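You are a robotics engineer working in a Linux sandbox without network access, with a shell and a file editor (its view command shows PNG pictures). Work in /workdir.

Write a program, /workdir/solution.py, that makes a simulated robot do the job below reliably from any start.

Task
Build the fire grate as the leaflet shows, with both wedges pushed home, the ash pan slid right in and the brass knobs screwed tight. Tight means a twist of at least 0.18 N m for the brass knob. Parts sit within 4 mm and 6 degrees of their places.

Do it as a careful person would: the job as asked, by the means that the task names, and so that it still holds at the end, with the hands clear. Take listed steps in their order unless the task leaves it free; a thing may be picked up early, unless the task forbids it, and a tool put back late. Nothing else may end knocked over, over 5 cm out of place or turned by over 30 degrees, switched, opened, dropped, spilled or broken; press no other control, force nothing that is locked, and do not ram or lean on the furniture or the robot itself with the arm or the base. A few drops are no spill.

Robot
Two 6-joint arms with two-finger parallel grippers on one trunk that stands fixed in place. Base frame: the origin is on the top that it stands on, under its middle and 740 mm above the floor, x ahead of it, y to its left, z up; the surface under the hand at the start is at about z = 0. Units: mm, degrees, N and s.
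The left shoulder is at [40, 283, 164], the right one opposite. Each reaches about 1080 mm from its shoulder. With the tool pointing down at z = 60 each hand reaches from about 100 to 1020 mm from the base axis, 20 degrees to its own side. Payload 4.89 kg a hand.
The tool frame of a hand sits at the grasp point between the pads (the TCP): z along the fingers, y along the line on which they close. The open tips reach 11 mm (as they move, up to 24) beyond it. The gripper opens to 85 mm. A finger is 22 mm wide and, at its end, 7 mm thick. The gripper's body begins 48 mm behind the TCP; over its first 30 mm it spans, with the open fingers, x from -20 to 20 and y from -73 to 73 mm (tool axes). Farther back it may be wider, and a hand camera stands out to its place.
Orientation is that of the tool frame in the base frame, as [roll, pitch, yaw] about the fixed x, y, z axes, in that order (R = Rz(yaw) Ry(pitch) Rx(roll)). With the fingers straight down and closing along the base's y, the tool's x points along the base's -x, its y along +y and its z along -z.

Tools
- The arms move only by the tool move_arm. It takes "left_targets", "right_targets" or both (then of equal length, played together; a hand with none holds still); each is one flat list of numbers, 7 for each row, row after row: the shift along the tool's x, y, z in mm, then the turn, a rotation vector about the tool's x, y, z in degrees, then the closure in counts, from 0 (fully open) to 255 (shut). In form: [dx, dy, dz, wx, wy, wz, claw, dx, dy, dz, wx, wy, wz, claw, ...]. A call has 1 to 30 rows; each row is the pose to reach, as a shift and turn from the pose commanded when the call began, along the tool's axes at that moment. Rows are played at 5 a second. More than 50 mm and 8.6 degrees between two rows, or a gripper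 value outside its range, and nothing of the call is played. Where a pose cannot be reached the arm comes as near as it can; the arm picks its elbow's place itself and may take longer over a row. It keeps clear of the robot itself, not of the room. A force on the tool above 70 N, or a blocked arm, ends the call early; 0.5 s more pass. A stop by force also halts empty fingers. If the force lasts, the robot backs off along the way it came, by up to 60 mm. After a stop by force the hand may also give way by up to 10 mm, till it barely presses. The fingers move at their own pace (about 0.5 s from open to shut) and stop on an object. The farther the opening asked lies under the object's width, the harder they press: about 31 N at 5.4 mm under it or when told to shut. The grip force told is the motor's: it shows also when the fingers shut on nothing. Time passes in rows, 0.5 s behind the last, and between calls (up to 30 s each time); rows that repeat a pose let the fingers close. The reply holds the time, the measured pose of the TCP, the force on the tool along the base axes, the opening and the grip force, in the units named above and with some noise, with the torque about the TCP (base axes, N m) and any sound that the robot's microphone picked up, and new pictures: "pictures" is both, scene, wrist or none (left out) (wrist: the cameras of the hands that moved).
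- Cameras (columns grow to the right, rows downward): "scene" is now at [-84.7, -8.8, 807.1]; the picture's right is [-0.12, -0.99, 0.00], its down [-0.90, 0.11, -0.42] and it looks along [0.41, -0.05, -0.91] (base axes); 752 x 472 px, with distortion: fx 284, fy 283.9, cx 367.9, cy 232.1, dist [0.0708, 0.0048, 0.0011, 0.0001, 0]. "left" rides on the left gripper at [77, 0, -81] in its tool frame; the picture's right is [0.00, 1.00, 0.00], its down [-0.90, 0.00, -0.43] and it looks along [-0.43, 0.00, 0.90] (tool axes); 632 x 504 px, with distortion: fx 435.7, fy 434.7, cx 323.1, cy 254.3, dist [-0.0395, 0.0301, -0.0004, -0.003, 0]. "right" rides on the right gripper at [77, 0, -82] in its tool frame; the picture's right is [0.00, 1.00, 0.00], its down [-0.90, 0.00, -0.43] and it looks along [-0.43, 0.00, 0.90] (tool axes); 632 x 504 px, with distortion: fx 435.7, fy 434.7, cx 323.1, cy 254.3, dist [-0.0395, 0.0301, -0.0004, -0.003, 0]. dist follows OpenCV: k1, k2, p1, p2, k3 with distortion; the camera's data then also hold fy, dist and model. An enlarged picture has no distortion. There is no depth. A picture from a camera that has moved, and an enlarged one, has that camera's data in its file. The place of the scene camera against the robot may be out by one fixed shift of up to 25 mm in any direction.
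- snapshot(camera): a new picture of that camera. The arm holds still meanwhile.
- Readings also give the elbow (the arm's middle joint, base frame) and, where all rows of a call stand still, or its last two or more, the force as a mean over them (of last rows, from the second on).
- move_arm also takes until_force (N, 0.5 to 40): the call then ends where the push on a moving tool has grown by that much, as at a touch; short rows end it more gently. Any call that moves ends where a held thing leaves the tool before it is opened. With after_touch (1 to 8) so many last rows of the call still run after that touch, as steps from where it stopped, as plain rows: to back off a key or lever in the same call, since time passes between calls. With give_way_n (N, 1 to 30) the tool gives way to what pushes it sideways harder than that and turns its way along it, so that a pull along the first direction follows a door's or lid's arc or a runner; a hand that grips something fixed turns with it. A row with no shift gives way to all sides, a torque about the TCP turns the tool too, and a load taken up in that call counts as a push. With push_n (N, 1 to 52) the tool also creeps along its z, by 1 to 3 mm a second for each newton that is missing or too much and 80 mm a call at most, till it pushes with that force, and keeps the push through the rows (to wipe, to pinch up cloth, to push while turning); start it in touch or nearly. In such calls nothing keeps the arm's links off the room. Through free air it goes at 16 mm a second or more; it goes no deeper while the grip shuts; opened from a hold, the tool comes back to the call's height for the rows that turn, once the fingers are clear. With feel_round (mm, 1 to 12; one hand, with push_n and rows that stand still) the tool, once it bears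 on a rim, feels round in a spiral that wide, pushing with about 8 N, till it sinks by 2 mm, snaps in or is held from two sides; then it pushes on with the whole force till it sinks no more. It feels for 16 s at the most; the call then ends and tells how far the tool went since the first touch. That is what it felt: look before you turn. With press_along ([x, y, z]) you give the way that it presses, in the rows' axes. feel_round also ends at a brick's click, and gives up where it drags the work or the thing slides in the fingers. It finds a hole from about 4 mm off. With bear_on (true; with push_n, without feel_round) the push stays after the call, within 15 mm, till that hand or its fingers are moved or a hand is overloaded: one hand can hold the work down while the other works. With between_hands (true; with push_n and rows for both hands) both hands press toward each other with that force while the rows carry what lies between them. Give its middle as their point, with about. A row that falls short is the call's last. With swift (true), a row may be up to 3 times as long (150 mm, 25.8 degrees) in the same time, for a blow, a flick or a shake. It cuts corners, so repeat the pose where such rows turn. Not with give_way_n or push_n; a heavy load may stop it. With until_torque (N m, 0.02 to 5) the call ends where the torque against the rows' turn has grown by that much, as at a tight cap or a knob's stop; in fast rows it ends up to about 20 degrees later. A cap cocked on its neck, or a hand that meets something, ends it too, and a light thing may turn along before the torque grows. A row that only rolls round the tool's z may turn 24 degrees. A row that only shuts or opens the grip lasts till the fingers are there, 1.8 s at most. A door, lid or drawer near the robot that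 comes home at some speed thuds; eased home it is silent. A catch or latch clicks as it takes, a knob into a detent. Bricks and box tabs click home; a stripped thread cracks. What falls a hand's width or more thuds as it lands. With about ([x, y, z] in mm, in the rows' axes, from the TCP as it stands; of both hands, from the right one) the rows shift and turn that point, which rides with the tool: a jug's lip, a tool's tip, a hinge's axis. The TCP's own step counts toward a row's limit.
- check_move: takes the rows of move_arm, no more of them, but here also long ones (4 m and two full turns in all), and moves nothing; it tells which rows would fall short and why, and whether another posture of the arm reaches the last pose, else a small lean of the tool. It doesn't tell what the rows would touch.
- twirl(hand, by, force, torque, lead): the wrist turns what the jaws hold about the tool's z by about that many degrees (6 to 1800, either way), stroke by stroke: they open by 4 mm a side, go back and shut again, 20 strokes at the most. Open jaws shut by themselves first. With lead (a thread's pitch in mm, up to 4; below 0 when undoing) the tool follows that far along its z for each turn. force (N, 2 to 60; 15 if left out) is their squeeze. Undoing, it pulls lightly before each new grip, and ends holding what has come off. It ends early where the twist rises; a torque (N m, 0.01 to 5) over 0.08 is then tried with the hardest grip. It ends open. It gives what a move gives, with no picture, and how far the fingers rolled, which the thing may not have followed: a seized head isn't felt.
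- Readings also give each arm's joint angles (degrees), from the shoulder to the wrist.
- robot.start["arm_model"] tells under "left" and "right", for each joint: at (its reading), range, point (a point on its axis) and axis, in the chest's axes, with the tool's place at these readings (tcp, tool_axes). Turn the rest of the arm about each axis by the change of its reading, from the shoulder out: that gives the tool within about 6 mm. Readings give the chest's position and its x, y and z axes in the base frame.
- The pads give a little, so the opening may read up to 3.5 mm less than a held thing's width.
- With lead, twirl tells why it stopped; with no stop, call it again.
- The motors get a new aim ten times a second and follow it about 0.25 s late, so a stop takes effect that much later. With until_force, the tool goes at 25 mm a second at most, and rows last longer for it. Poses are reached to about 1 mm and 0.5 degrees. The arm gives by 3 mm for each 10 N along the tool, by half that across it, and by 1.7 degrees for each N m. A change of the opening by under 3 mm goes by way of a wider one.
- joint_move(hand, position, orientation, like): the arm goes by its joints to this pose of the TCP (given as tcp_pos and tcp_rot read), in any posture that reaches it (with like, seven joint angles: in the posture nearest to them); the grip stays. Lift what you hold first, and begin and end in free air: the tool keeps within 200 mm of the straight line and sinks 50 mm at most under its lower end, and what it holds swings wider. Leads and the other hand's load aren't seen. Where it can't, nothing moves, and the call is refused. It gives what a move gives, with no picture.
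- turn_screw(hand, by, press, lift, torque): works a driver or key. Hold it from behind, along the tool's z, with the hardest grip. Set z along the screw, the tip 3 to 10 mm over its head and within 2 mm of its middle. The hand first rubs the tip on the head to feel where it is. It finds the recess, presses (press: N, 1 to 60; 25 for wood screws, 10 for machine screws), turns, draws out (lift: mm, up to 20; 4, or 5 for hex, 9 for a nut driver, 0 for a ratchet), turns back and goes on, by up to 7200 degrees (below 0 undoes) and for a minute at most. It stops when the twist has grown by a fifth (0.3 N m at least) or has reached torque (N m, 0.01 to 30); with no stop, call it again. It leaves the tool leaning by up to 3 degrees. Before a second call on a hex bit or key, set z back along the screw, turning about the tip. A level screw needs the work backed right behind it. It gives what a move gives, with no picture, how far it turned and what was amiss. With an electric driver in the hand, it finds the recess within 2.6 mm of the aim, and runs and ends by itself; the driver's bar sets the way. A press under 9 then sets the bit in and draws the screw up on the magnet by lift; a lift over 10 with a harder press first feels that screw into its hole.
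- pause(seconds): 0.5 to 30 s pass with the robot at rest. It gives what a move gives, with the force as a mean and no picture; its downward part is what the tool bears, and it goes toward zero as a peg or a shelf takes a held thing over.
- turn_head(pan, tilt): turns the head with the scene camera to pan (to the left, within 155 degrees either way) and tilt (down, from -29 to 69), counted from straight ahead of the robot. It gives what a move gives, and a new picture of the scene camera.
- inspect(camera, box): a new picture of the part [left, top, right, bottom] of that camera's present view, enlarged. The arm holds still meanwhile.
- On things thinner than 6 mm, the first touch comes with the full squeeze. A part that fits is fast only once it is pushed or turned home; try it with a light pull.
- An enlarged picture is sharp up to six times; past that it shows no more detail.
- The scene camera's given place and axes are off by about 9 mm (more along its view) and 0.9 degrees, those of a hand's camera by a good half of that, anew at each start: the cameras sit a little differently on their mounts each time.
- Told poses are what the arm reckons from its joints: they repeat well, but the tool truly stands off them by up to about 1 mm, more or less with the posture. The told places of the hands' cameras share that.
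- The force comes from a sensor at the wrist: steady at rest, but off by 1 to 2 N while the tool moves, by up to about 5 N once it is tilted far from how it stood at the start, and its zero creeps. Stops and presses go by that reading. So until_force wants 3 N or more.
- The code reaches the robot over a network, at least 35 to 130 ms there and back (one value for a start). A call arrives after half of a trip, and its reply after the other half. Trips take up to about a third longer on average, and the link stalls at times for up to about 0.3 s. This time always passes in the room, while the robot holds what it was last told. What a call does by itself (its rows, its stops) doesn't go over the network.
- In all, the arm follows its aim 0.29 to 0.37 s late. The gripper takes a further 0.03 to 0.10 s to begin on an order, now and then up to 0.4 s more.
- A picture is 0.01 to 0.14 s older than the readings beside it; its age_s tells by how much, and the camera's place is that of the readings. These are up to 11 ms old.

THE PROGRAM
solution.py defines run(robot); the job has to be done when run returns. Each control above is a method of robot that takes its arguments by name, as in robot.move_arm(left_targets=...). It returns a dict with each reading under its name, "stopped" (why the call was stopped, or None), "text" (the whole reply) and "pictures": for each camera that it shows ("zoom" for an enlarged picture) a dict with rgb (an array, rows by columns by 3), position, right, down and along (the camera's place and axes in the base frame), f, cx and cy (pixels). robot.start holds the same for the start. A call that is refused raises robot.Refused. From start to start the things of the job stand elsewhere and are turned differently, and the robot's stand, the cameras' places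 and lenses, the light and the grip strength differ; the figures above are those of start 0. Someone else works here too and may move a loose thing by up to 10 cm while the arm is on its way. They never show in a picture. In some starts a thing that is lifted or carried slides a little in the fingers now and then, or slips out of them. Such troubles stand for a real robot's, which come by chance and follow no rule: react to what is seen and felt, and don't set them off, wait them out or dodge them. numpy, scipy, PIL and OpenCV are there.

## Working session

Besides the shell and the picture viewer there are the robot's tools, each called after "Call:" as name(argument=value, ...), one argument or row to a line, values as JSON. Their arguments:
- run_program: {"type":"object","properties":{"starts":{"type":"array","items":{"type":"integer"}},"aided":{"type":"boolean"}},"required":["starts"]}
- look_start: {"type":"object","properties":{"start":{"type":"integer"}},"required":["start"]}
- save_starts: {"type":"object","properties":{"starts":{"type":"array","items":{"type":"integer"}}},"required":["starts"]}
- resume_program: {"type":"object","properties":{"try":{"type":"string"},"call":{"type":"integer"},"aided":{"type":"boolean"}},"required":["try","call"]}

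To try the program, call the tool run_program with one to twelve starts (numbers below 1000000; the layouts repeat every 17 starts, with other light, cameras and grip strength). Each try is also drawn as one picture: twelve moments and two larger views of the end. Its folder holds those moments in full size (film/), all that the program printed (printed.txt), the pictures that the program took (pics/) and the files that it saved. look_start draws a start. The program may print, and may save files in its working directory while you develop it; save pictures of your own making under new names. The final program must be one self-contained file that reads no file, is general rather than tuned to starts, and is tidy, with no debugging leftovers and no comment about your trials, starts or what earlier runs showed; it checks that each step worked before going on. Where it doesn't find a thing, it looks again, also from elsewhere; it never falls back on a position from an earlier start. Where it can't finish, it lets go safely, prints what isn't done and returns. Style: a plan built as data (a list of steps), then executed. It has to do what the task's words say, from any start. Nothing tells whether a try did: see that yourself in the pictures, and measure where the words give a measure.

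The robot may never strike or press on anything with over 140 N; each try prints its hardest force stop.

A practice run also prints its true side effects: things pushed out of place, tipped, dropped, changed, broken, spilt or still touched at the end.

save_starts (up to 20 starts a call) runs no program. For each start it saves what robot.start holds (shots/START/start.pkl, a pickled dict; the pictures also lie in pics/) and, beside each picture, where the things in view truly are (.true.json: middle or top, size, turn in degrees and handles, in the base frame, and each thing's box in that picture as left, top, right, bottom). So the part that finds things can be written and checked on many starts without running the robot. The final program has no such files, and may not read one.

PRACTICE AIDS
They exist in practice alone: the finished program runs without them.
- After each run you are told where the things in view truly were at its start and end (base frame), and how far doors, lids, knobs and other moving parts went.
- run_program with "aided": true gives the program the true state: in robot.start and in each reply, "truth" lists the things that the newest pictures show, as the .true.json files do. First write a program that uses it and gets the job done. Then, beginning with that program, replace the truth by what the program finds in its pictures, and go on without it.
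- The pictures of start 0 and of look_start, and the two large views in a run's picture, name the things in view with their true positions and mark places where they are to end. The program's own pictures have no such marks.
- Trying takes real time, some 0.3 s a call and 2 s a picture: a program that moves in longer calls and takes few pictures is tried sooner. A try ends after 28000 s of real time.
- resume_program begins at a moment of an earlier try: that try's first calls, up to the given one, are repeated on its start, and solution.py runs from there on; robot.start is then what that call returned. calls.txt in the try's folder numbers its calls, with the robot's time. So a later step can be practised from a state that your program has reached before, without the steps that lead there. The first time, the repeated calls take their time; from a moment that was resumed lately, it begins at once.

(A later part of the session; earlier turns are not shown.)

Call:
run_program(
  starts=[34,35,36,37,38,40,41,43,45,47,48,50],
  aided=true,
)

```text
start 34: the program ran to its end; ended at 1419 s after 579 calls; force stops 0; side effects: none; picture: runs/020_start34/film.png
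truly, at the start (base frame, mm): grate frame middle [371.0, 14.0, 44.0], turned 89.0 degrees; grate bar middle [270.0, 440.0, 20.0], turned -8.0 degrees; grate bar middle [49.0, 177.0, 20.0], turned -97.0 degrees; grate bar middle [418.0, 314.0, 20.0], turned 84.0 degrees; grate bar middle [233.0, 321.0, 20.0], turned 7.0 degrees; grate bar middle [252.0, 275.0, 20.0], turned 5.0 degrees; grate bar middle [294.0, 207.0, 20.0], turned 2.0 degrees; grate bar middle [285.0, 172.0, 20.0], turned 0.0 degrees; flat keeper middle [319.0, -391.0, 4.0], turned 99.0 degrees; bright wedge middle [486.0, -165.0, 9.0], turned -20.0 degrees; front post middle [445.0, -356.0, 69.0], turned -90.0 degrees; bright wedge middle [389.0, -322.0, 9.0], turned -78.0 degrees; front post middle [445.0, -414.0, 69.0], turned -90.0 degrees; plain rail middle [173.0, -18.0, 6.0], turned -91.0 degrees; twisted rail middle [132.0, -250.0, 6.0], turned 14.0 degrees; arched fireback middle [515.0, -310.0, 54.0], turned -90.0 degrees
truly, at the end (base frame, mm): grate frame middle [371.0, 14.0, 44.0], turned 89.0 degrees; grate bar middle [368.0, 76.0, 63.0], turned 179.0 degrees; grate bar middle [365.0, 15.0, 63.0], turned -1.0 degrees; grate bar middle [364.0, -79.0, 63.0], turned -1.0 degrees; grate bar middle [365.0, -16.0, 63.0], turned -1.0 degrees; grate bar middle [364.0, -48.0, 63.0], turned -2.0 degrees; grate bar middle [368.0, 107.0, 63.0], turned -2.0 degrees; grate bar middle [367.0, 45.0, 63.0], turned -1.0 degrees; flat keeper middle [366.0, 15.0, 62.0], turned 88.0 degrees; bright wedge middle [369.0, 137.0, 75.0], turned 89.0 degrees; front post middle [460.0, -110.0, 83.0], turned -94.0 degrees; bright wedge middle [363.0, -109.0, 75.0], turned -91.0 degrees; front post middle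 [466.0, 134.0, 83.0], turned -95.0 degrees; plain rail middle [463.0, 12.0, 86.0], turned -91.0 degrees; twisted rail middle [463.0, 12.0, 132.0], turned 89.0 degrees; arched fireback middle [273.0, 17.0, 86.0], turned 89.0 degrees

start 35: the program ran to its end; ended at 1692 s after 673 calls; force stops 1, the hardest at 70 N; side effects: none; picture: runs/020_start35/film.png
truly, at the start (base frame, mm): grate frame middle [354.0, 19.0, 44.0], turned -101.0 degrees; grate bar middle [251.0, 471.0, 20.0], turned 163.0 degrees; grate bar middle [261.0, 396.0, 20.0], turned -7.0 degrees; grate bar middle [232.0, 329.0, 20.0], turned 3.0 degrees; grate bar middle [134.0, 288.0, 20.0], turned -3.0 degrees; grate bar middle [200.0, 252.0, 20.0], turned -3.0 degrees; grate bar middle [154.0, 204.0, 20.0], turned -3.0 degrees; grate bar middle [146.0, 30.0, 20.0], turned 124.0 degrees; flat keeper middle [265.0, -320.0, 4.0], turned -90.0 degrees; bright wedge middle [317.0, -221.0, 9.0], turned 125.0 degrees; front post middle [395.0, -356.0, 69.0], turned -90.0 degrees; bright wedge middle [336.0, -316.0, 9.0], turned 124.0 degrees; front post middle [395.0, -414.0, 69.0], turned -90.0 degrees; plain rail middle [205.0, -315.0, 6.0], turned 92.0 degrees; twisted rail middle [105.0, -226.0, 6.0], turned -107.0 degrees; arched fireback middle [465.0, -310.0, 54.0], turned -90.0 degrees
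truly, at the end (base frame, mm): grate frame middle [354.0, 19.0, 44.0], turned -101.0 degrees; grate bar middle [348.0, -43.0, 63.0], turned 169.0 degrees; grate bar middle [371.0, 79.0, 63.0], turned -11.0 degrees; grate bar middle [377.0, 110.0, 63.0], turned -11.0 degrees; grate bar middle [359.0, 18.0, 63.0], turned -11.0 degrees; grate bar middle [365.0, 49.0, 63.0], turned -11.0 degrees; grate bar middle [342.0, -74.0, 63.0], turned -11.0 degrees; grate bar middle [353.0, -13.0, 63.0], turned 169.0 degrees; flat keeper middle [359.0, 18.0, 62.0], turned -100.0 degrees; bright wedge middle [337.0, -102.0, 75.0], turned -101.0 degrees; front post middle [241.0, -84.0, 83.0], turned -104.0 degrees; bright wedge middle [382.0, 139.0, 75.0], turned 80.0 degrees; front post middle [286.0, 156.0, 83.0], turned -14.0 degrees; plain rail middle [264.0, 36.0, 86.0], turned -101.0 degrees; twisted rail middle [264.0, 37.0, 132.0], turned -101.0 degrees; arched fireback middle [450.0, 2.0, 86.0], turned -101.0 degrees

start 36: the program ran to its end; ended at 1472 s after 618 calls; force stops 0; side effects: none; picture: runs/020_start36/film.png
truly, at the start (base frame, mm): grate frame middle [395.0, 59.0, 44.0], turned -89.0 degrees; grate bar middle [70.0, 199.0, 20.0], turned 89.0 degrees; grate bar middle [322.0, 561.0, 20.0], turned 7.0 degrees; grate bar middle [198.0, 408.0, 20.0], turned 126.0 degrees; grate bar middle [287.0, 258.0, 20.0], turned -12.0 degrees; grate bar middle [173.0, 119.0, 20.0], turned 138.0 degrees; grate bar middle [156.0, 10.0, 20.0], turned 174.0 degrees; flat keeper middle [429.0, -464.0, 4.0], turned -178.0 degrees; bright wedge middle [367.0, -183.0, 9.0], turned 123.0 degrees; front post middle [445.0, -306.0, 69.0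], turned -90.0 degrees; bright wedge middle [364.0, -284.0, 9.0], turned -65.0 degrees; front post middle [445.0, -364.0, 69.0], turned -90.0 degrees; plain rail middle [250.0, -297.0, 6.0], turned -73.0 degrees; twisted rail middle [112.0, -190.0, 6.0], turned 78.0 degrees; arched fireback middle [515.0, -260.0, 54.0], turned -90.0 degrees; ash pan middle [515.0, 415.0, 14.0], turned -84.0 degrees
truly, at the end (base frame, mm): grate frame middle [395.0, 59.0, 44.0], turned -89.0 degrees; grate bar middle [399.0, 90.0, 63.0], turned -180.0 degrees; grate bar middle [400.0, 59.0, 63.0], turned 1.0 degrees; grate bar middle [401.0, -35.0, 63.0], turned -179.0 degrees; grate bar middle [401.0, 28.0, 63.0], turned -179.0 degrees; grate bar middle [399.0, 152.0, 63.0], turned 1.0 degrees; grate bar middle [400.0, 121.0, 63.0], turned -179.0 degrees; grate bar middle [402.0, -4.0, 63.0], turned -179.0 degrees; flat keeper middle [400.0, 59.0, 62.0], turned -89.0 degrees; bright wedge middle [399.0, 182.0, 75.0], turned 91.0 degrees; front post middle [305.0, -64.0, 83.0], turned -92.0 degrees; bright wedge middle [402.0, -64.0, 75.0], turned -89.0 degrees; front post middle [302.0, 180.0, 83.0], turned -2.0 degrees; plain rail middle [303.0, 57.0, 86.0], turned -89.0 degrees; twisted rail middle [303.0, 58.0, 132.0], turned -89.0 degrees; arched fireback middle [493.0, 60.0, 86.0], turned -89.0 degrees

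start 37: the program ran to its end; ended at 1485 s after 599 calls; force stops 0; side effects: none; picture: runs/020_start37/film.png
truly, at the start (base frame, mm): grate frame middle [409.0, -27.0, 44.0], turned -87.0 degrees; grate bar middle [293.0, 332.0, 20.0], turned -2.0 degrees; grate bar middle [118.0, 264.0, 20.0], turned -178.0 degrees; grate bar middle [284.0, 422.0, 20.0], turned 146.0 degrees; grate bar middle [323.0, 250.0, 20.0], turned -9.0 degrees; grate bar middle [224.0, -28.0, 20.0], turned -61.0 degrees; grate bar middle [263.0, 175.0, 20.0], turned 12.0 degrees; grate bar middle [126.0, 85.0, 20.0], turned 166.0 degrees; flat keeper middle [302.0, -384.0, 4.0], turned -89.0 degrees; bright wedge middle [421.0, -286.0, 9.0], turned 88.0 degrees; front post middle [445.0, -406.0, 69.0], turned -90.0 degrees; bright wedge middle [389.0, -378.0, 9.0], turned 137.0 degrees; front post middle [445.0, -464.0, 69.0], turned -90.0 degrees; plain rail middle [199.0, -363.0, 6.0], turned -82.0 degrees; twisted rail middle [76.0, -221.0, 6.0], turned -95.0 degrees; arched fireback middle [515.0, -360.0, 54.0], turned -90.0 degrees
truly, at the end (base frame, mm): grate frame middle [409.0, -27.0, 44.0], turned -87.0 degrees; grate bar middle [419.0, -120.0, 63.0], turned -177.0 degrees; grate bar middle [414.0, -27.0, 63.0], turned -177.0 degrees; grate bar middle [416.0, -58.0, 63.0], turned -177.0 degrees; grate bar middle [411.0, 35.0, 63.0], turned 3.0 degrees; grate bar middle [417.0, -89.0, 63.0], turned 3.0 degrees; grate bar middle [410.0, 66.0, 63.0], turned 3.0 degrees; grate bar middle [412.0, 4.0, 63.0], turned -177.0 degrees; flat keeper middle [414.0, -27.0, 62.0], turned -87.0 degrees; bright wedge middle [421.0, -149.0, 75.0],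 turned -87.0 degrees; front post middle [311.0, 90.0, 83.0], turned -91.0 degrees; bright wedge middle [407.0, 96.0, 75.0], turned 93.0 degrees; front post middle [323.0, -154.0, 83.0], turned -91.0 degrees; plain rail middle [317.0, -32.0, 86.0], turned 93.0 degrees; twisted rail middle [318.0, -32.0, 132.0], turned 93.0 degrees; arched fireback middle [507.0, -22.0, 86.0], turned -87.0 degrees

start 38: the program ran to its end; ended at 1551 s after 613 calls; force stops 0; side effects: none; picture: runs/020_start38/film.png
truly, at the start (base frame, mm): grate frame middle [323.0, -69.0, 44.0], turned 9.0 degrees; grate bar middle [95.0, 303.0, 20.0], turned -178.0 degrees; grate bar middle [232.0, 124.0, 20.0], turned 176.0 degrees; grate bar middle [222.0, 255.0, 20.0], turned 2.0 degrees; grate bar middle [287.0, 211.0, 20.0], turned 7.0 degrees; grate bar middle [266.0, 172.0, 20.0], turned -1.0 degrees; grate bar middle [462.0, 138.0, 20.0], turned 17.0 degrees; flat keeper middle [317.0, -488.0, 4.0], turned 98.0 degrees; bright wedge middle [346.0, -294.0, 9.0], turned -113.0 degrees; front post middle [445.0, -406.0, 69.0], turned -90.0 degrees; bright wedge middle [397.0, -382.0, 9.0], turned -97.0 degrees; front post middle [445.0, -464.0, 69.0], turned -90.0 degrees; plain rail middle [260.0, -370.0, 6.0], turned -90.0 degrees; twisted rail middle [185.0, -382.0, 6.0], turned -85.0 degrees; arched fireback middle [515.0, -360.0, 54.0], turned -90.0 degrees; ash pan middle [519.0, 317.0, 14.0], turned 129.0 degrees
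truly, at the end (base frame, mm): grate frame middle [323.0, -69.0, 44.0], turned 9.0 degrees; grate bar middle [353.0, -59.0, 63.0], turned 98.0 degrees; grate bar middle [323.0, -64.0, 63.0], turned -81.0 degrees; grate bar middle [261.0, -73.0, 63.0], turned 99.0 degrees; grate bar middle [292.0, -69.0, 63.0], turned 99.0 degrees; grate bar middle [384.0, -54.0, 63.0], turned -81.0 degrees; grate bar middle [415.0, -50.0, 63.0], turned -82.0 degrees; grate bar middle [230.0, -78.0, 63.0], turned 99.0 degrees; flat keeper middle [322.0, -64.0, 62.0], turned -171.0 degrees; bright wedge middle [201.0, -83.0, 75.0], turned -171.0 degrees; front post middle [216.0, -178.0, 83.0], turned 5.0 degrees; bright wedge middle [444.0, -45.0, 75.0], turned 8.0 degrees; front post middle [458.0, -141.0, 83.0], turned 5.0 degrees; plain rail middle [337.0, -159.0, 86.0], turned 9.0 degrees; twisted rail middle [337.0, -160.0, 132.0], turned 9.0 degrees; arched fireback middle [309.0, 29.0, 86.0], turned 9.0 degrees

start 40: the program ran to its end; ended at 1642 s after 650 calls; force stops 0; side effects: none; picture: runs/020_start40/film.png
truly, at the start (base frame, mm): grate frame middle [300.0, 67.0, 44.0], turned -3.0 degrees; grate bar middle [244.0, 347.0, 20.0], turned -31.0 degrees; grate bar middle [159.0, 626.0, 20.0], turned -46.0 degrees; grate bar middle [350.0, 341.0, 20.0], turned -82.0 degrees; grate bar middle [87.0, 258.0, 20.0], turned 50.0 degrees; grate bar middle [291.0, 222.0, 20.0], turned -180.0 degrees; flat keeper middle [254.0, -205.0, 4.0], turned -83.0 degrees; bright wedge middle [346.0, -158.0, 9.0], turned 29.0 degrees; front post middle [395.0, -256.0, 69.0], turned -90.0 degrees; bright wedge middle [326.0, -324.0, 9.0], turned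 -38.0 degrees; front post middle [395.0, -314.0, 69.0], turned -90.0 degrees; plain rail middle [44.0, -279.0, 6.0], turned -172.0 degrees; twisted rail middle [91.0, 4.0, 6.0], turned 91.0 degrees; arched fireback middle [465.0, -210.0, 54.0], turned -90.0 degrees; ash pan middle [554.0, 443.0, 14.0], turned 114.0 degrees; brass knob middle [396.0, -86.0, 17.0], turned -95.0 degrees
truly, at the end (base frame, mm): grate frame middle [300.0, 67.0, 44.0], turned -3.0 degrees; grate bar middle [208.0, 78.0, 63.0], turned -93.0 degrees; grate bar middle [269.0, 74.0, 63.0], turned -93.0 degrees; grate bar middle [363.0, 68.0, 63.0], turned -94.0 degrees; grate bar middle [301.0, 72.0, 63.0], turned -94.0 degrees; grate bar middle [239.0, 76.0, 63.0], turned -94.0 degrees; grate bar middle [331.0, 70.0, 63.0], turned 87.0 degrees; grate bar middle [394.0, 66.0, 63.0], turned 87.0 degrees; flat keeper middle [301.0, 71.0, 62.0], turned -3.0 degrees; bright wedge middle [178.0, 79.0, 75.0], turned 176.0 degrees; front post middle [417.0, -32.0, 83.0], turned -7.0 degrees; bright wedge middle [423.0, 65.0, 75.0], turned -3.0 degrees; front post middle [173.0, -18.0, 83.0], turned -7.0 degrees; plain rail middle [295.0, -25.0, 86.0], turned 177.0 degrees; twisted rail middle [295.0, -25.0, 132.0], turned -3.0 degrees; arched fireback middle [306.0, 165.0, 86.0], turned -3.0 degrees

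start 41: the program ran to its end; ended at 1623 s after 635 calls; force stops 0; side effects: none; picture: runs/020_start41/film.png
truly, at the start (base frame, mm): grate frame middle [407.0, -47.0, 44.0], turned -96.0 degrees; grate bar middle [233.0, 395.0, 20.0], turned -179.0 degrees; grate bar middle [136.0, 44.0, 20.0], turned -123.0 degrees; grate bar middle [249.0, 331.0, 20.0], turned -20.0 degrees; grate bar middle [113.0, 215.0, 20.0], turned -146.0 degrees; grate bar middle [399.0, 470.0, 20.0], turned 17.0 degrees; grate bar middle [314.0, 150.0, 20.0], turned 0.0 degrees; grate bar middle [285.0, 122.0, 20.0], turned 0.0 degrees; flat keeper middle [310.0, -371.0, 4.0], turned -90.0 degrees; bright wedge middle [384.0, -237.0, 9.0], turned -32.0 degrees; front post middle [445.0, -406.0, 69.0], turned -90.0 degrees; bright wedge middle [438.0, -306.0, 9.0], turned -120.0 degrees; front post middle [445.0, -464.0, 69.0], turned -90.0 degrees; plain rail middle [247.0, -417.0, 6.0], turned -86.0 degrees; twisted rail middle [147.0, -228.0, 6.0], turned 74.0 degrees; arched fireback middle [515.0, -360.0, 54.0], turned -90.0 degrees
truly, at the end (base frame, mm): grate frame middle [407.0, -47.0, 44.0], turned -96.0 degrees; grate bar middle [418.0, 14.0, 63.0], turned -6.0 degrees; grate bar middle [422.0, 45.0, 63.0], turned 174.0 degrees; grate bar middle [403.0, -141.0, 63.0], turned -6.0 degrees; grate bar middle [412.0, -48.0, 63.0], turned 174.0 degrees; grate bar middle [409.0, -79.0, 63.0], turned -6.0 degrees; grate bar middle [406.0, -110.0, 63.0], turned -6.0 degrees; grate bar middle [416.0, -17.0, 63.0], turned -6.0 degrees; flat keeper middle [413.0, -48.0, 62.0], turned -96.0 degrees; bright wedge middle [426.0, 73.0, 75.0],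 turned 83.0 degrees; front post middle [303.0, -159.0, 83.0], turned -99.0 degrees; bright wedge middle [400.0, -170.0, 75.0], turned -96.0 degrees; front post middle [329.0, 83.0, 83.0], turned -98.0 degrees; plain rail middle [316.0, -38.0, 86.0], turned -96.0 degrees; twisted rail middle [316.0, -38.0, 132.0], turned -96.0 degrees; arched fireback middle [505.0, -58.0, 86.0], turned -96.0 degrees

start 43: the program ran to its end; ended at 1521 s after 603 calls; force stops 0; side effects: none; picture: runs/020_start43/film.png
truly, at the start (base frame, mm): grate frame middle [378.0, 42.0, 44.0], turned -90.0 degrees; grate bar middle [308.0, 417.0, 20.0], turned 56.0 degrees; grate bar middle [159.0, 244.0, 20.0], turned -83.0 degrees; grate bar middle [415.0, 373.0, 20.0], turned -110.0 degrees; grate bar middle [274.0, 319.0, 20.0], turned -3.0 degrees; grate bar middle [310.0, 255.0, 20.0], turned 4.0 degrees; grate bar middle [311.0, 212.0, 20.0], turned 8.0 degrees; flat keeper middle [303.0, -282.0, 4.0], turned -92.0 degrees; bright wedge middle [358.0, -211.0, 9.0], turned 86.0 degrees; front post middle [445.0, -306.0, 69.0], turned -90.0 degrees; bright wedge middle [373.0, -333.0, 9.0], turned 3.0 degrees; front post middle [445.0, -364.0, 69.0], turned -90.0 degrees; plain rail middle [101.0, -183.0, 6.0], turned 63.0 degrees; twisted rail middle [234.0, -96.0, 6.0], turned 94.0 degrees; arched fireback middle [515.0, -260.0, 54.0], turned -90.0 degrees; ash pan middle [592.0, 437.0, 14.0], turned 55.0 degrees
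truly, at the end (base frame, mm): grate frame middle [378.0, 42.0, 44.0], turned -90.0 degrees; grate bar middle [384.0, 42.0, 63.0], turned 180.0 degrees; grate bar middle [384.0, 104.0, 63.0], turned 0.0 degrees; grate bar middle [383.0, 73.0, 63.0], turned 0.0 degrees; grate bar middle [383.0, -52.0, 63.0], turned 180.0 degrees; grate bar middle [383.0, -20.0, 63.0], turned 0.0 degrees; grate bar middle [384.0, 135.0, 63.0], turned 0.0 degrees; grate bar middle [384.0, 11.0, 63.0], turned 0.0 degrees; flat keeper middle [383.0, 41.0, 62.0], turned -90.0 degrees; bright wedge middle [384.0, 164.0, 75.0], turned 90.0 degrees; front post middle [286.0, -80.0, 83.0], turned -94.0 degrees; bright wedge middle [383.0, -81.0, 75.0], turned -90.0 degrees; front post middle [287.0, 164.0, 83.0], turned -4.0 degrees; plain rail middle [286.0, 42.0, 86.0], turned -90.0 degrees; twisted rail middle [286.0, 43.0, 132.0], turned 90.0 degrees; arched fireback middle [476.0, 42.0, 86.0], turned -90.0 degrees

start 45: the program ran to its end; ended at 1691 s after 700 calls; force stops 0; side effects: none; picture: runs/020_start45/film.png
truly, at the start (base frame, mm): grate frame middle [370.0, -49.0, 44.0], turned -90.0 degrees; grate bar middle [298.0, 253.0, 20.0], turned 175.0 degrees; grate bar middle [380.0, 478.0, 20.0], turned 20.0 degrees; grate bar middle [301.0, 293.0, 20.0], turned 1.0 degrees; grate bar middle [144.0, 41.0, 20.0], turned -60.0 degrees; grate bar middle [287.0, 158.0, 20.0], turned 0.0 degrees; grate bar middle [228.0, 366.0, 20.0], turned 23.0 degrees; grate bar middle [225.0, 43.0, 20.0], turned -96.0 degrees; flat keeper middle [306.0, -374.0, 4.0], turned -89.0 degrees; bright wedge middle [389.0, -219.0, 9.0], turned -156.0 degrees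; front post middle [445.0, -406.0, 69.0], turned -90.0 degrees; bright wedge middle [390.0, -379.0, 9.0], turned -95.0 degrees; front post middle [445.0, -464.0, 69.0], turned -90.0 degrees; plain rail middle [260.0, -370.0, 6.0], turned -90.0 degrees; twisted rail middle [178.0, -389.0, 6.0], turned -103.0 degrees; arched fireback middle [515.0, -360.0, 54.0], turned -90.0 degrees
truly, at the end (base frame, mm): grate frame middle [370.0, -49.0, 44.0], turned -90.0 degrees; grate bar middle [375.0, -143.0, 63.0], turned -180.0 degrees; grate bar middle [376.0, -49.0, 63.0], turned 0.0 degrees; grate bar middle [376.0, 44.0, 63.0], turned 0.0 degrees; grate bar middle [375.0, -18.0, 63.0], turned 0.0 degrees; grate bar middle [376.0, 13.0, 63.0], turned 0.0 degrees; grate bar middle [376.0, -81.0, 63.0], turned 1.0 degrees; grate bar middle [375.0, -112.0, 63.0], turned -180.0 degrees; flat keeper middle [376.0, -50.0, 62.0], turned -90.0 degrees; bright wedge middle [375.0, 73.0, 75.0], turned 90.0 degrees; front post middle [278.0, 72.0, 83.0], turned -3.0 degrees; bright wedge middle [375.0, -173.0, 75.0], turned -90.0 degrees; front post middle [278.0, -172.0, 83.0], turned -93.0 degrees; plain rail middle [278.0, -50.0, 86.0], turned -90.0 degrees; twisted rail middle [278.0, -50.0, 132.0], turned 90.0 degrees; arched fireback middle [469.0, -50.0, 86.0], turned -90.0 degrees

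start 47: the program ran to its end; ended at 1508 s after 645 calls; force stops 0; side effects: none; picture: runs/020_start47/film.png
truly, at the start (base frame, mm): grate frame middle [334.0, 83.0, 44.0], turned 89.0 degrees; grate bar middle [157.0, 180.0, 20.0], turned -122.0 degrees; grate bar middle [282.0, 408.0, 20.0], turned -6.0 degrees; grate bar middle [332.0, 508.0, 20.0], turned -51.0 degrees; grate bar middle [286.0, 342.0, 20.0], turned -1.0 degrees; grate bar middle [265.0, 291.0, 20.0], turned -4.0 degrees; grate bar middle [509.0, 147.0, 20.0], turned -103.0 degrees; grate bar middle [129.0, -6.0, 20.0], turned 91.0 degrees; flat keeper middle [307.0, -265.0, 4.0], turned -89.0 degrees; bright wedge middle [380.0, -150.0, 9.0], turned -107.0 degrees; front post middle [445.0, -306.0, 69.0], turned -90.0 degrees; bright wedge middle [386.0, -313.0, 9.0], turned -104.0 degrees; front post middle [445.0, -364.0, 69.0], turned -90.0 degrees; plain rail middle [257.0, -262.0, 6.0], turned -88.0 degrees; twisted rail middle [135.0, -222.0, 6.0], turned 119.0 degrees; arched fireback middle [515.0, -260.0, 54.0], turned -90.0 degrees
truly, at the end (base frame, mm): grate frame middle [334.0, 83.0, 44.0], turned 89.0 degrees; grate bar middle [330.0, 176.0, 63.0], turned 179.0 degrees; grate bar middle [328.0, 51.0, 63.0], turned -1.0 degrees; grate bar middle [327.0, -10.0, 63.0], turned 179.0 degrees; grate bar middle [329.0, 145.0, 63.0], turned -1.0 degrees; grate bar middle [329.0, 114.0, 63.0], turned -1.0 degrees; grate bar middle [327.0, 21.0, 63.0], turned 179.0 degrees; grate bar middle [328.0, 82.0, 63.0], turned 179.0 degrees; flat keeper middle [329.0, 82.0, 62.0], turned -91.0 degrees; bright wedge middle [326.0, -39.0, 75.0], turned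 -91.0 degrees; front post middle [424.0, -41.0, 83.0], turned -94.0 degrees; bright wedge middle [331.0, 205.0, 75.0], turned 89.0 degrees; front post middle [427.0, 203.0, 83.0], turned -94.0 degrees; plain rail middle [425.0, 81.0, 86.0], turned -91.0 degrees; twisted rail middle [425.0, 80.0, 132.0], turned 89.0 degrees; arched fireback middle [236.0, 84.0, 86.0], turned 89.0 degrees

start 48: the program ran to its end; ended at 1432 s after 553 calls; force stops 0; side effects: none; picture: runs/020_start48/film.png
truly, at the start (base frame, mm): grate frame middle [418.0, 50.0, 44.0], turned -87.0 degrees; grate bar middle [303.0, 547.0, 20.0], turned -166.0 degrees; grate bar middle [359.0, 469.0, 20.0], turned 21.0 degrees; grate bar middle [271.0, 326.0, 20.0], turned 86.0 degrees; grate bar middle [364.0, 292.0, 20.0], turned 84.0 degrees; grate bar middle [208.0, 283.0, 20.0], turned -104.0 degrees; grate bar middle [127.0, 203.0, 20.0], turned 71.0 degrees; grate bar middle [173.0, 36.0, 20.0], turned 152.0 degrees; flat keeper middle [459.0, -447.0, 4.0], turned 179.0 degrees; bright wedge middle [434.0, -188.0, 9.0], turned -2.0 degrees; front post middle [445.0, -306.0, 69.0], turned -90.0 degrees; bright wedge middle [371.0, -298.0, 9.0], turned -89.0 degrees; front post middle [445.0, -364.0, 69.0], turned -90.0 degrees; plain rail middle [253.0, -283.0, 6.0], turned -90.0 degrees; twisted rail middle [153.0, -167.0, 6.0], turned 93.0 degrees; arched fireback middle [515.0, -260.0, 54.0], turned -90.0 degrees
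truly, at the end (base frame, mm): grate frame middle [418.0, 50.0, 44.0], turned -87.0 degrees; grate bar middle [428.0, -43.0, 63.0], turned -177.0 degrees; grate bar middle [417.0, 143.0, 63.0], turned 3.0 degrees; grate bar middle [425.0, 19.0, 63.0], turned 3.0 degrees; grate bar middle [420.0, 112.0, 63.0], turned 3.0 degrees; grate bar middle [423.0, 50.0, 63.0], turned 3.0 degrees; grate bar middle [421.0, 81.0, 63.0], turned -177.0 degrees; grate bar middle [426.0, -12.0, 63.0], turned -177.0 degrees; flat keeper middle [423.0, 50.0, 62.0], turned -87.0 degrees; bright wedge middle [416.0, 173.0, 75.0], turned 93.0 degrees; front post middle [333.0, -77.0, 83.0], turned -90.0 degrees; bright wedge middle [430.0, -72.0, 75.0], turned -87.0 degrees; front post middle [319.0, 166.0, 83.0], turned 0.0 degrees; plain rail middle [326.0, 45.0, 86.0], turned -87.0 degrees; twisted rail middle [326.0, 44.0, 132.0], turned 93.0 degrees; arched fireback middle [515.0, 56.0, 86.0], turned -87.0 degrees

start 50: the program ran to its end; ended at 1492 s after 605 calls; force stops 0; side effects: none; picture: runs/020_start50/film.png
truly, at the start (base frame, mm): grate frame middle [399.0, 68.0, 44.0], turned -93.0 degrees; grate bar middle [280.0, 290.0, 20.0], turned -14.0 degrees; grate bar middle [291.0, 490.0, 20.0], turned 12.0 degrees; grate bar middle [259.0, 412.0, 20.0], turned -15.0 degrees; grate bar middle [275.0, 353.0, 20.0], turned 8.0 degrees; grate bar middle [311.0, 563.0, 20.0], turned -165.0 degrees; grate bar middle [131.0, 57.0, 20.0], turned -7.0 degrees; grate bar middle [177.0, 154.0, 20.0], turned -154.0 degrees; flat keeper middle [266.0, -275.0, 4.0], turned -86.0 degrees; bright wedge middle [366.0, -184.0, 9.0], turned -117.0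 degrees; front post middle [445.0, -306.0, 69.0], turned -90.0 degrees; bright wedge middle [351.0, -303.0, 9.0], turned 151.0 degrees; front post middle [445.0, -364.0, 69.0], turned -90.0 degrees; plain rail middle [46.0, -193.0, 6.0], turned 106.0 degrees; twisted rail middle [183.0, -217.0, 6.0], turned -105.0 degrees; arched fireback middle [515.0, -260.0, 54.0], turned -90.0 degrees
truly, at the end (base frame, mm): grate frame middle [399.0, 68.0, 44.0], turned -93.0 degrees; grate bar middle [409.0, 161.0, 63.0], turned 177.0 degrees; grate bar middle [405.0, 99.0, 63.0], turned -3.0 degrees; grate bar middle [402.0, 37.0, 63.0], turned -3.0 degrees; grate bar middle [401.0, 6.0, 63.0], turned -3.0 degrees; grate bar middle [407.0, 130.0, 63.0], turned 177.0 degrees; grate bar middle [404.0, 67.0, 63.0], turned -3.0 degrees; grate bar middle [398.0, -25.0, 63.0], turned 177.0 degrees; flat keeper middle [404.0, 67.0, 62.0], turned -93.0 degrees; bright wedge middle [397.0, -55.0, 75.0], turned -93.0 degrees; front post middle [300.0, -48.0, 83.0], turned -96.0 degrees; bright wedge middle [411.0, 190.0, 75.0], turned 86.0 degrees; front post middle [314.0, 195.0, 83.0], turned -7.0 degrees; plain rail middle [307.0, 73.0, 86.0], turned -93.0 degrees; twisted rail middle [307.0, 73.0, 132.0], turned -93.0 degrees; arched fireback middle [496.0, 63.0, 86.0], turned -93.0 degrees
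```

```bash
cd /workdir; cat tr.sh; for d in runs/020_*; do echo "== $d"; grep -hE "Trouble|   @|Not done|is built|BUG|force on the tool|above 70|hardest" $d/printed.txt | cut -c1-220; done
```

```text
#!/bin/bash
# troubles of runs: tr.sh 015
for d in /workdir/runs/$1*; do echo "== $(basename $d)"; awk '/^CK/{ck=$0; next} /Trouble|@|found|doubt|BUG|Error|Not done|built|undone|heard|left the tool/{if(ck){print ck; ck=""}; print}' $d/printed.txt | tr -s ' ' | sed 's/; the commanded pose is now the measured one//' | cut -c1-${W:-170} | head -${N:-30}; done
== runs/020_start34
The grate is built.
== runs/020_start35
Trouble: the fingers closed to 0.0 mm on the plain rail
   @ 432 perform/set_in/lower/fetch/pick_up/take/grip 
Trouble: the plain rail did not come up (stopped in row 8 (right hand): the held thing left the tool; the commanded pose is now the measured one)
   @ 457 perform/set_in/lower/fetch/shift_aside/pick_up/take 
      [483] stopped in row 9 (right hand): the force on the tool passed its limit at 70 N (the readings are from after the stop); the commanded pose is now the measured one
Trouble: the right arm ended 60 mm short (stopped in row 9 (right hand): the force on the tool passed its limit at 70 N (the readings are from after the stop); the commanded pose is now the measured one)
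   @ 483 perform/set_in/lower/fetch/shift_aside/put_down/travel/follow 
The grate is built.
== runs/020_start36
Trouble: the left arm ended 326 mm short (stopped in row 2 (left hand): the held thing left the tool; the commanded pose is now the measured one)
   @ 189 perform/set_in/lower/fetch/travel/follow 
The grate is built.
== runs/020_start37
The grate is built.
== runs/020_start38
The grate is built.
== runs/020_start40
The grate is built.
== runs/020_start41
Trouble: the bar did not come up (stopped in row 9 (right hand): the held thing left the tool; the commanded pose is now the measured one)
   @ 194 perform/set_in/lower/fetch/pick_up/take 
The grate is built.
== runs/020_start43
The grate is built.
== runs/020_start45
Trouble: the wedge does not go in
   @ 274 perform/start_wedge 
The grate is built.
== runs/020_start47
The grate is built.
== runs/020_start48
The grate is built.
== runs/020_start50
Trouble: the fingers closed to 0.0 mm on the wedge
   @ 231 perform/start_wedge/fetch/pick_up/take/grip 
The grate is built.
```

```bash
cd /workdir; cat pr.sh; awk '/CK 17 /{p=1} /CK 18 /{p=0} p' runs/020_start35/printed.txt | tr -s ' ' | cut -c1-210 | head -90; ls runs/020_start35 | head -150 | tr '\n' ' '
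```

```text
#!/bin/bash
# usage: pr.sh run [from-pattern]
sed -n "/${2:-.}/,\$p" /workdir/runs/$1/printed.txt | grep -v '^ *$\|\] hardest press[^N]*N$' | grep -v '^  File\|^ *[~^]\|Traceback\|     frame \|  down \|  lifted \|: touch$' | tr -s ' ' | cut -c1-${W:-170}
CK 17 plain rail call 426 t 839.7 cpu 78
 move plain rail [ 206. -316. 0.] right at [ 6. 0. 28.3] z [-0.5 0. -0.9] open 25.4 cost 4.6
 look 429 0.97 [0.2 0.1 0. 0. 0. 0. ]
 down 431 [-0.3 0.2 0.4 -0. 0.1 0.1] F [-1.8 0.9 -0.6] M [-18. -22. 17.] w 25.5
Trouble: the fingers closed to 0.0 mm on the plain rail
 @ 432 perform/set_in/lower/fetch/pick_up/take/grip 
CK 17_432 plain rail call 432 t 853.8 cpu 78
 leaflet [0.69, 0.8] 2
 doubt plain rail [ 205. -315. 6.] 0.0 0.1
 found plain rail 2.33 [ 131.2 -366.4 6. ] [-0. -0.1 1. ]
 move plain rail [ 131. -366. 1.] right at [-88.4 0. 29.3] z [ 0.7 0.3 -0.7] open 25.4 cost 17.5
 look 453 0.76 [-0.7 -0.6 -0. 0. 0. -0. ]
 down 455 [ 0. 0.4 -0.8 -0. 0.2 -0.2] F [-2. 1.6 -0.9] M [-31. -27. 16.] w 25.2
 [457] stopped in row 8 (right hand): the held thing left the tool; the commanded pose is now the measured one
Trouble: the plain rail did not come up (stopped in row 8 (right hand): the held thing left the tool; the commanded pose is now the measured one)
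 @ 457 perform/set_in/lower/fetch/shift_aside/pick_up/take 
CK 17_457 plain rail call 457 t 920.1 cpu 88
 leaflet [0.81, 0.82] 0
 doubt twisted rail [ 106. -227. 6.] 0.49 1.2
 found plain rail 2.35 [ 137.4 -367.4 5.4] [-0. 0.1 -1. ]
 found twisted rail 2.46 [ 102.9 -225.3 6. ] [0. 0. 1.]
 move plain rail [ 137. -367. 1.] right at [-58. 0. 26.4] z [ 0.7 0. -0.7] open 20.4 cost 9.3
 look 475 0.95 [-0.4 0.4 0. -0. -0. 0.2]
 down 477 [-0.2 -0.1 -0.3 0. -0.2 0.2] F [-1.9 1. -0.7] M [-22. -22. 20.] w 20.1
 [479] right hand out of reach, approached as far as the arm can: row 4 (row 4: the arm would meet the robot's body; short by 6.0 mm and 0.0 degrees)
 lifted 479 F [-1.6 2.1 -3.6] M [-21. -17. 13.] w 11.9
 grip 481 [0.95, 0.85] [-0.3 0.1 0.3 0.1 -0.6 -0. ]
 [483] stopped in row 9 (right hand): the force on the tool passed its limit at 70 N (the readings are from after the stop); the commanded pose is now the measured one
Trouble: the right arm ended 60 mm short (stopped in row 9 (right hand): the force on the tool passed its limit at 70 N (the readings are from after the stop); the commanded pose is now the measured one)
 @ 483 perform/set_in/lower/fetch/shift_aside/put_down/travel/follow 
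CK 17_483 plain rail call 483 t 985.4 cpu 101
 leaflet [0.8, 0.8] 0
 doubt plain rail [ 245. -360. -9.] 0.44 1.9
 found plain rail 2.47 [ 243.9 -361.4 5.7] [-0. 0.1 1. ]
 move plain rail [ 244. -362. 1.] right at [-6.1 0. 28.2] z [ 0.5 0. -0.9] open 33.4 cost 3.8
 look 505 0.97 [-0.7 -0.2 0. -0. 0. 0.1]
 down 507 [ 0.4 0.4 0.2 -0.2 0.2 -0. ] F [-0.9 -1.1 1.3] M [ 15. -20. -10.] w 33.3
 lifted 509 F [-1.1 -0.6 -1.9] M [ 7. -22. -7.] w 11.9
 frame [-0. 0.3 0. 0. 0. 0. ] [0.82, 0.94, 0.89] [-0.5 -0.4 0.5] [-0.2 -0. -1.5]
 grip 515 [0.65, 0.77] [-0.3 0.3 4.3 0. -0.4 -0.2]
 lean [-0.3 0.5] 0.03
 [518] stopped in row 17 (right hand): touch
 in 518 [ 0.9 0.5 -0.9 0.2 0.3 -0.1] F [-2.8 1.1 -0.9] M [-17. -30. -19.] w 11.9
 frame [-0.2 -0. 0.1 0. 0. 0. ] [0.79, 0.88, 0.89] [-0.6 -0.4 0.4] [-0.3 -0.1 -1.6]
 seat 524 [0.96, 1.01] [ -0.9 0.4 0. -0. -0. 179.7]
calls.txt ck00.pkl ck01.pkl ck02.pkl ck03.pkl ck04.pkl ck05.pkl ck06.pkl ck07.pkl ck08.pkl ck09.pkl ck10.pkl ck11.pkl ck12.pkl ck13.pkl ck14.pkl ck15.pkl ck16.pkl ck17.pkl ck17_432.pkl ck17_457.pkl ck17_483.pkl ck18.pkl ck19.pkl ck20.pkl ck21.pkl ck22.pkl film film.png log.pkl o0053_look.jpg o0062_grip.jpg o0071_seat.jpg o0075_look.jpg o0084_grip.jpg o0093_seat.jpg o0097_look.jpg o0106_grip.jpg o0115_seat.jpg o0118_look.jpg o0127_grip.jpg o0136_seat.jpg o0139_look.jpg o0148_grip.jpg o0157_seat.jpg o0162_look.jpg o0171_grip.jpg o0180_seat.jpg o0186_look.jpg o0195_grip.jpg o0204_seat.jpg o0209_look.jpg o0219_grip.jpg o0228_seat.jpg o0232_look.jpg o0241_grip.jpg o0259_seat.jpg o0266_seat.jpg o0270_look.jpg o0281_grip.jpg o0298_seat.jpg o0306_seat.jpg o0317_seat.jpg o0322_look.jpg o0331_grip.jpg o0340_seat.jpg o0344_look.jpg o0350_grip.jpg o0356_grip.jpg o0369_seat.jpg o0380_seat.jpg o0384_look.jpg o0393_grip.jpg o0402_seat.jpg o0405_look.jpg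 o0415_grip.jpg o0424_seat.jpg o0429_look.jpg o0453_look.jpg o0475_look.jpg o0481_grip.jpg o0505_look.jpg o0515_grip.jpg o0524_seat.jpg o0528_look.jpg o0552_look.jpg o0562_grip.jpg o0571_seat.jpg o0576_look.jpg o0585_grip.jpg o0595_seat.jpg o0601_seat.jpg o0613_seat.jpg o0617_look.jpg o0626_grip.jpg o0635_seat.jpg o0642_seat.jpg o0654_seat.jpg pics printed.txt search0451.pkl search0473.pkl search0503.pkl solution.py start.pkl 
```

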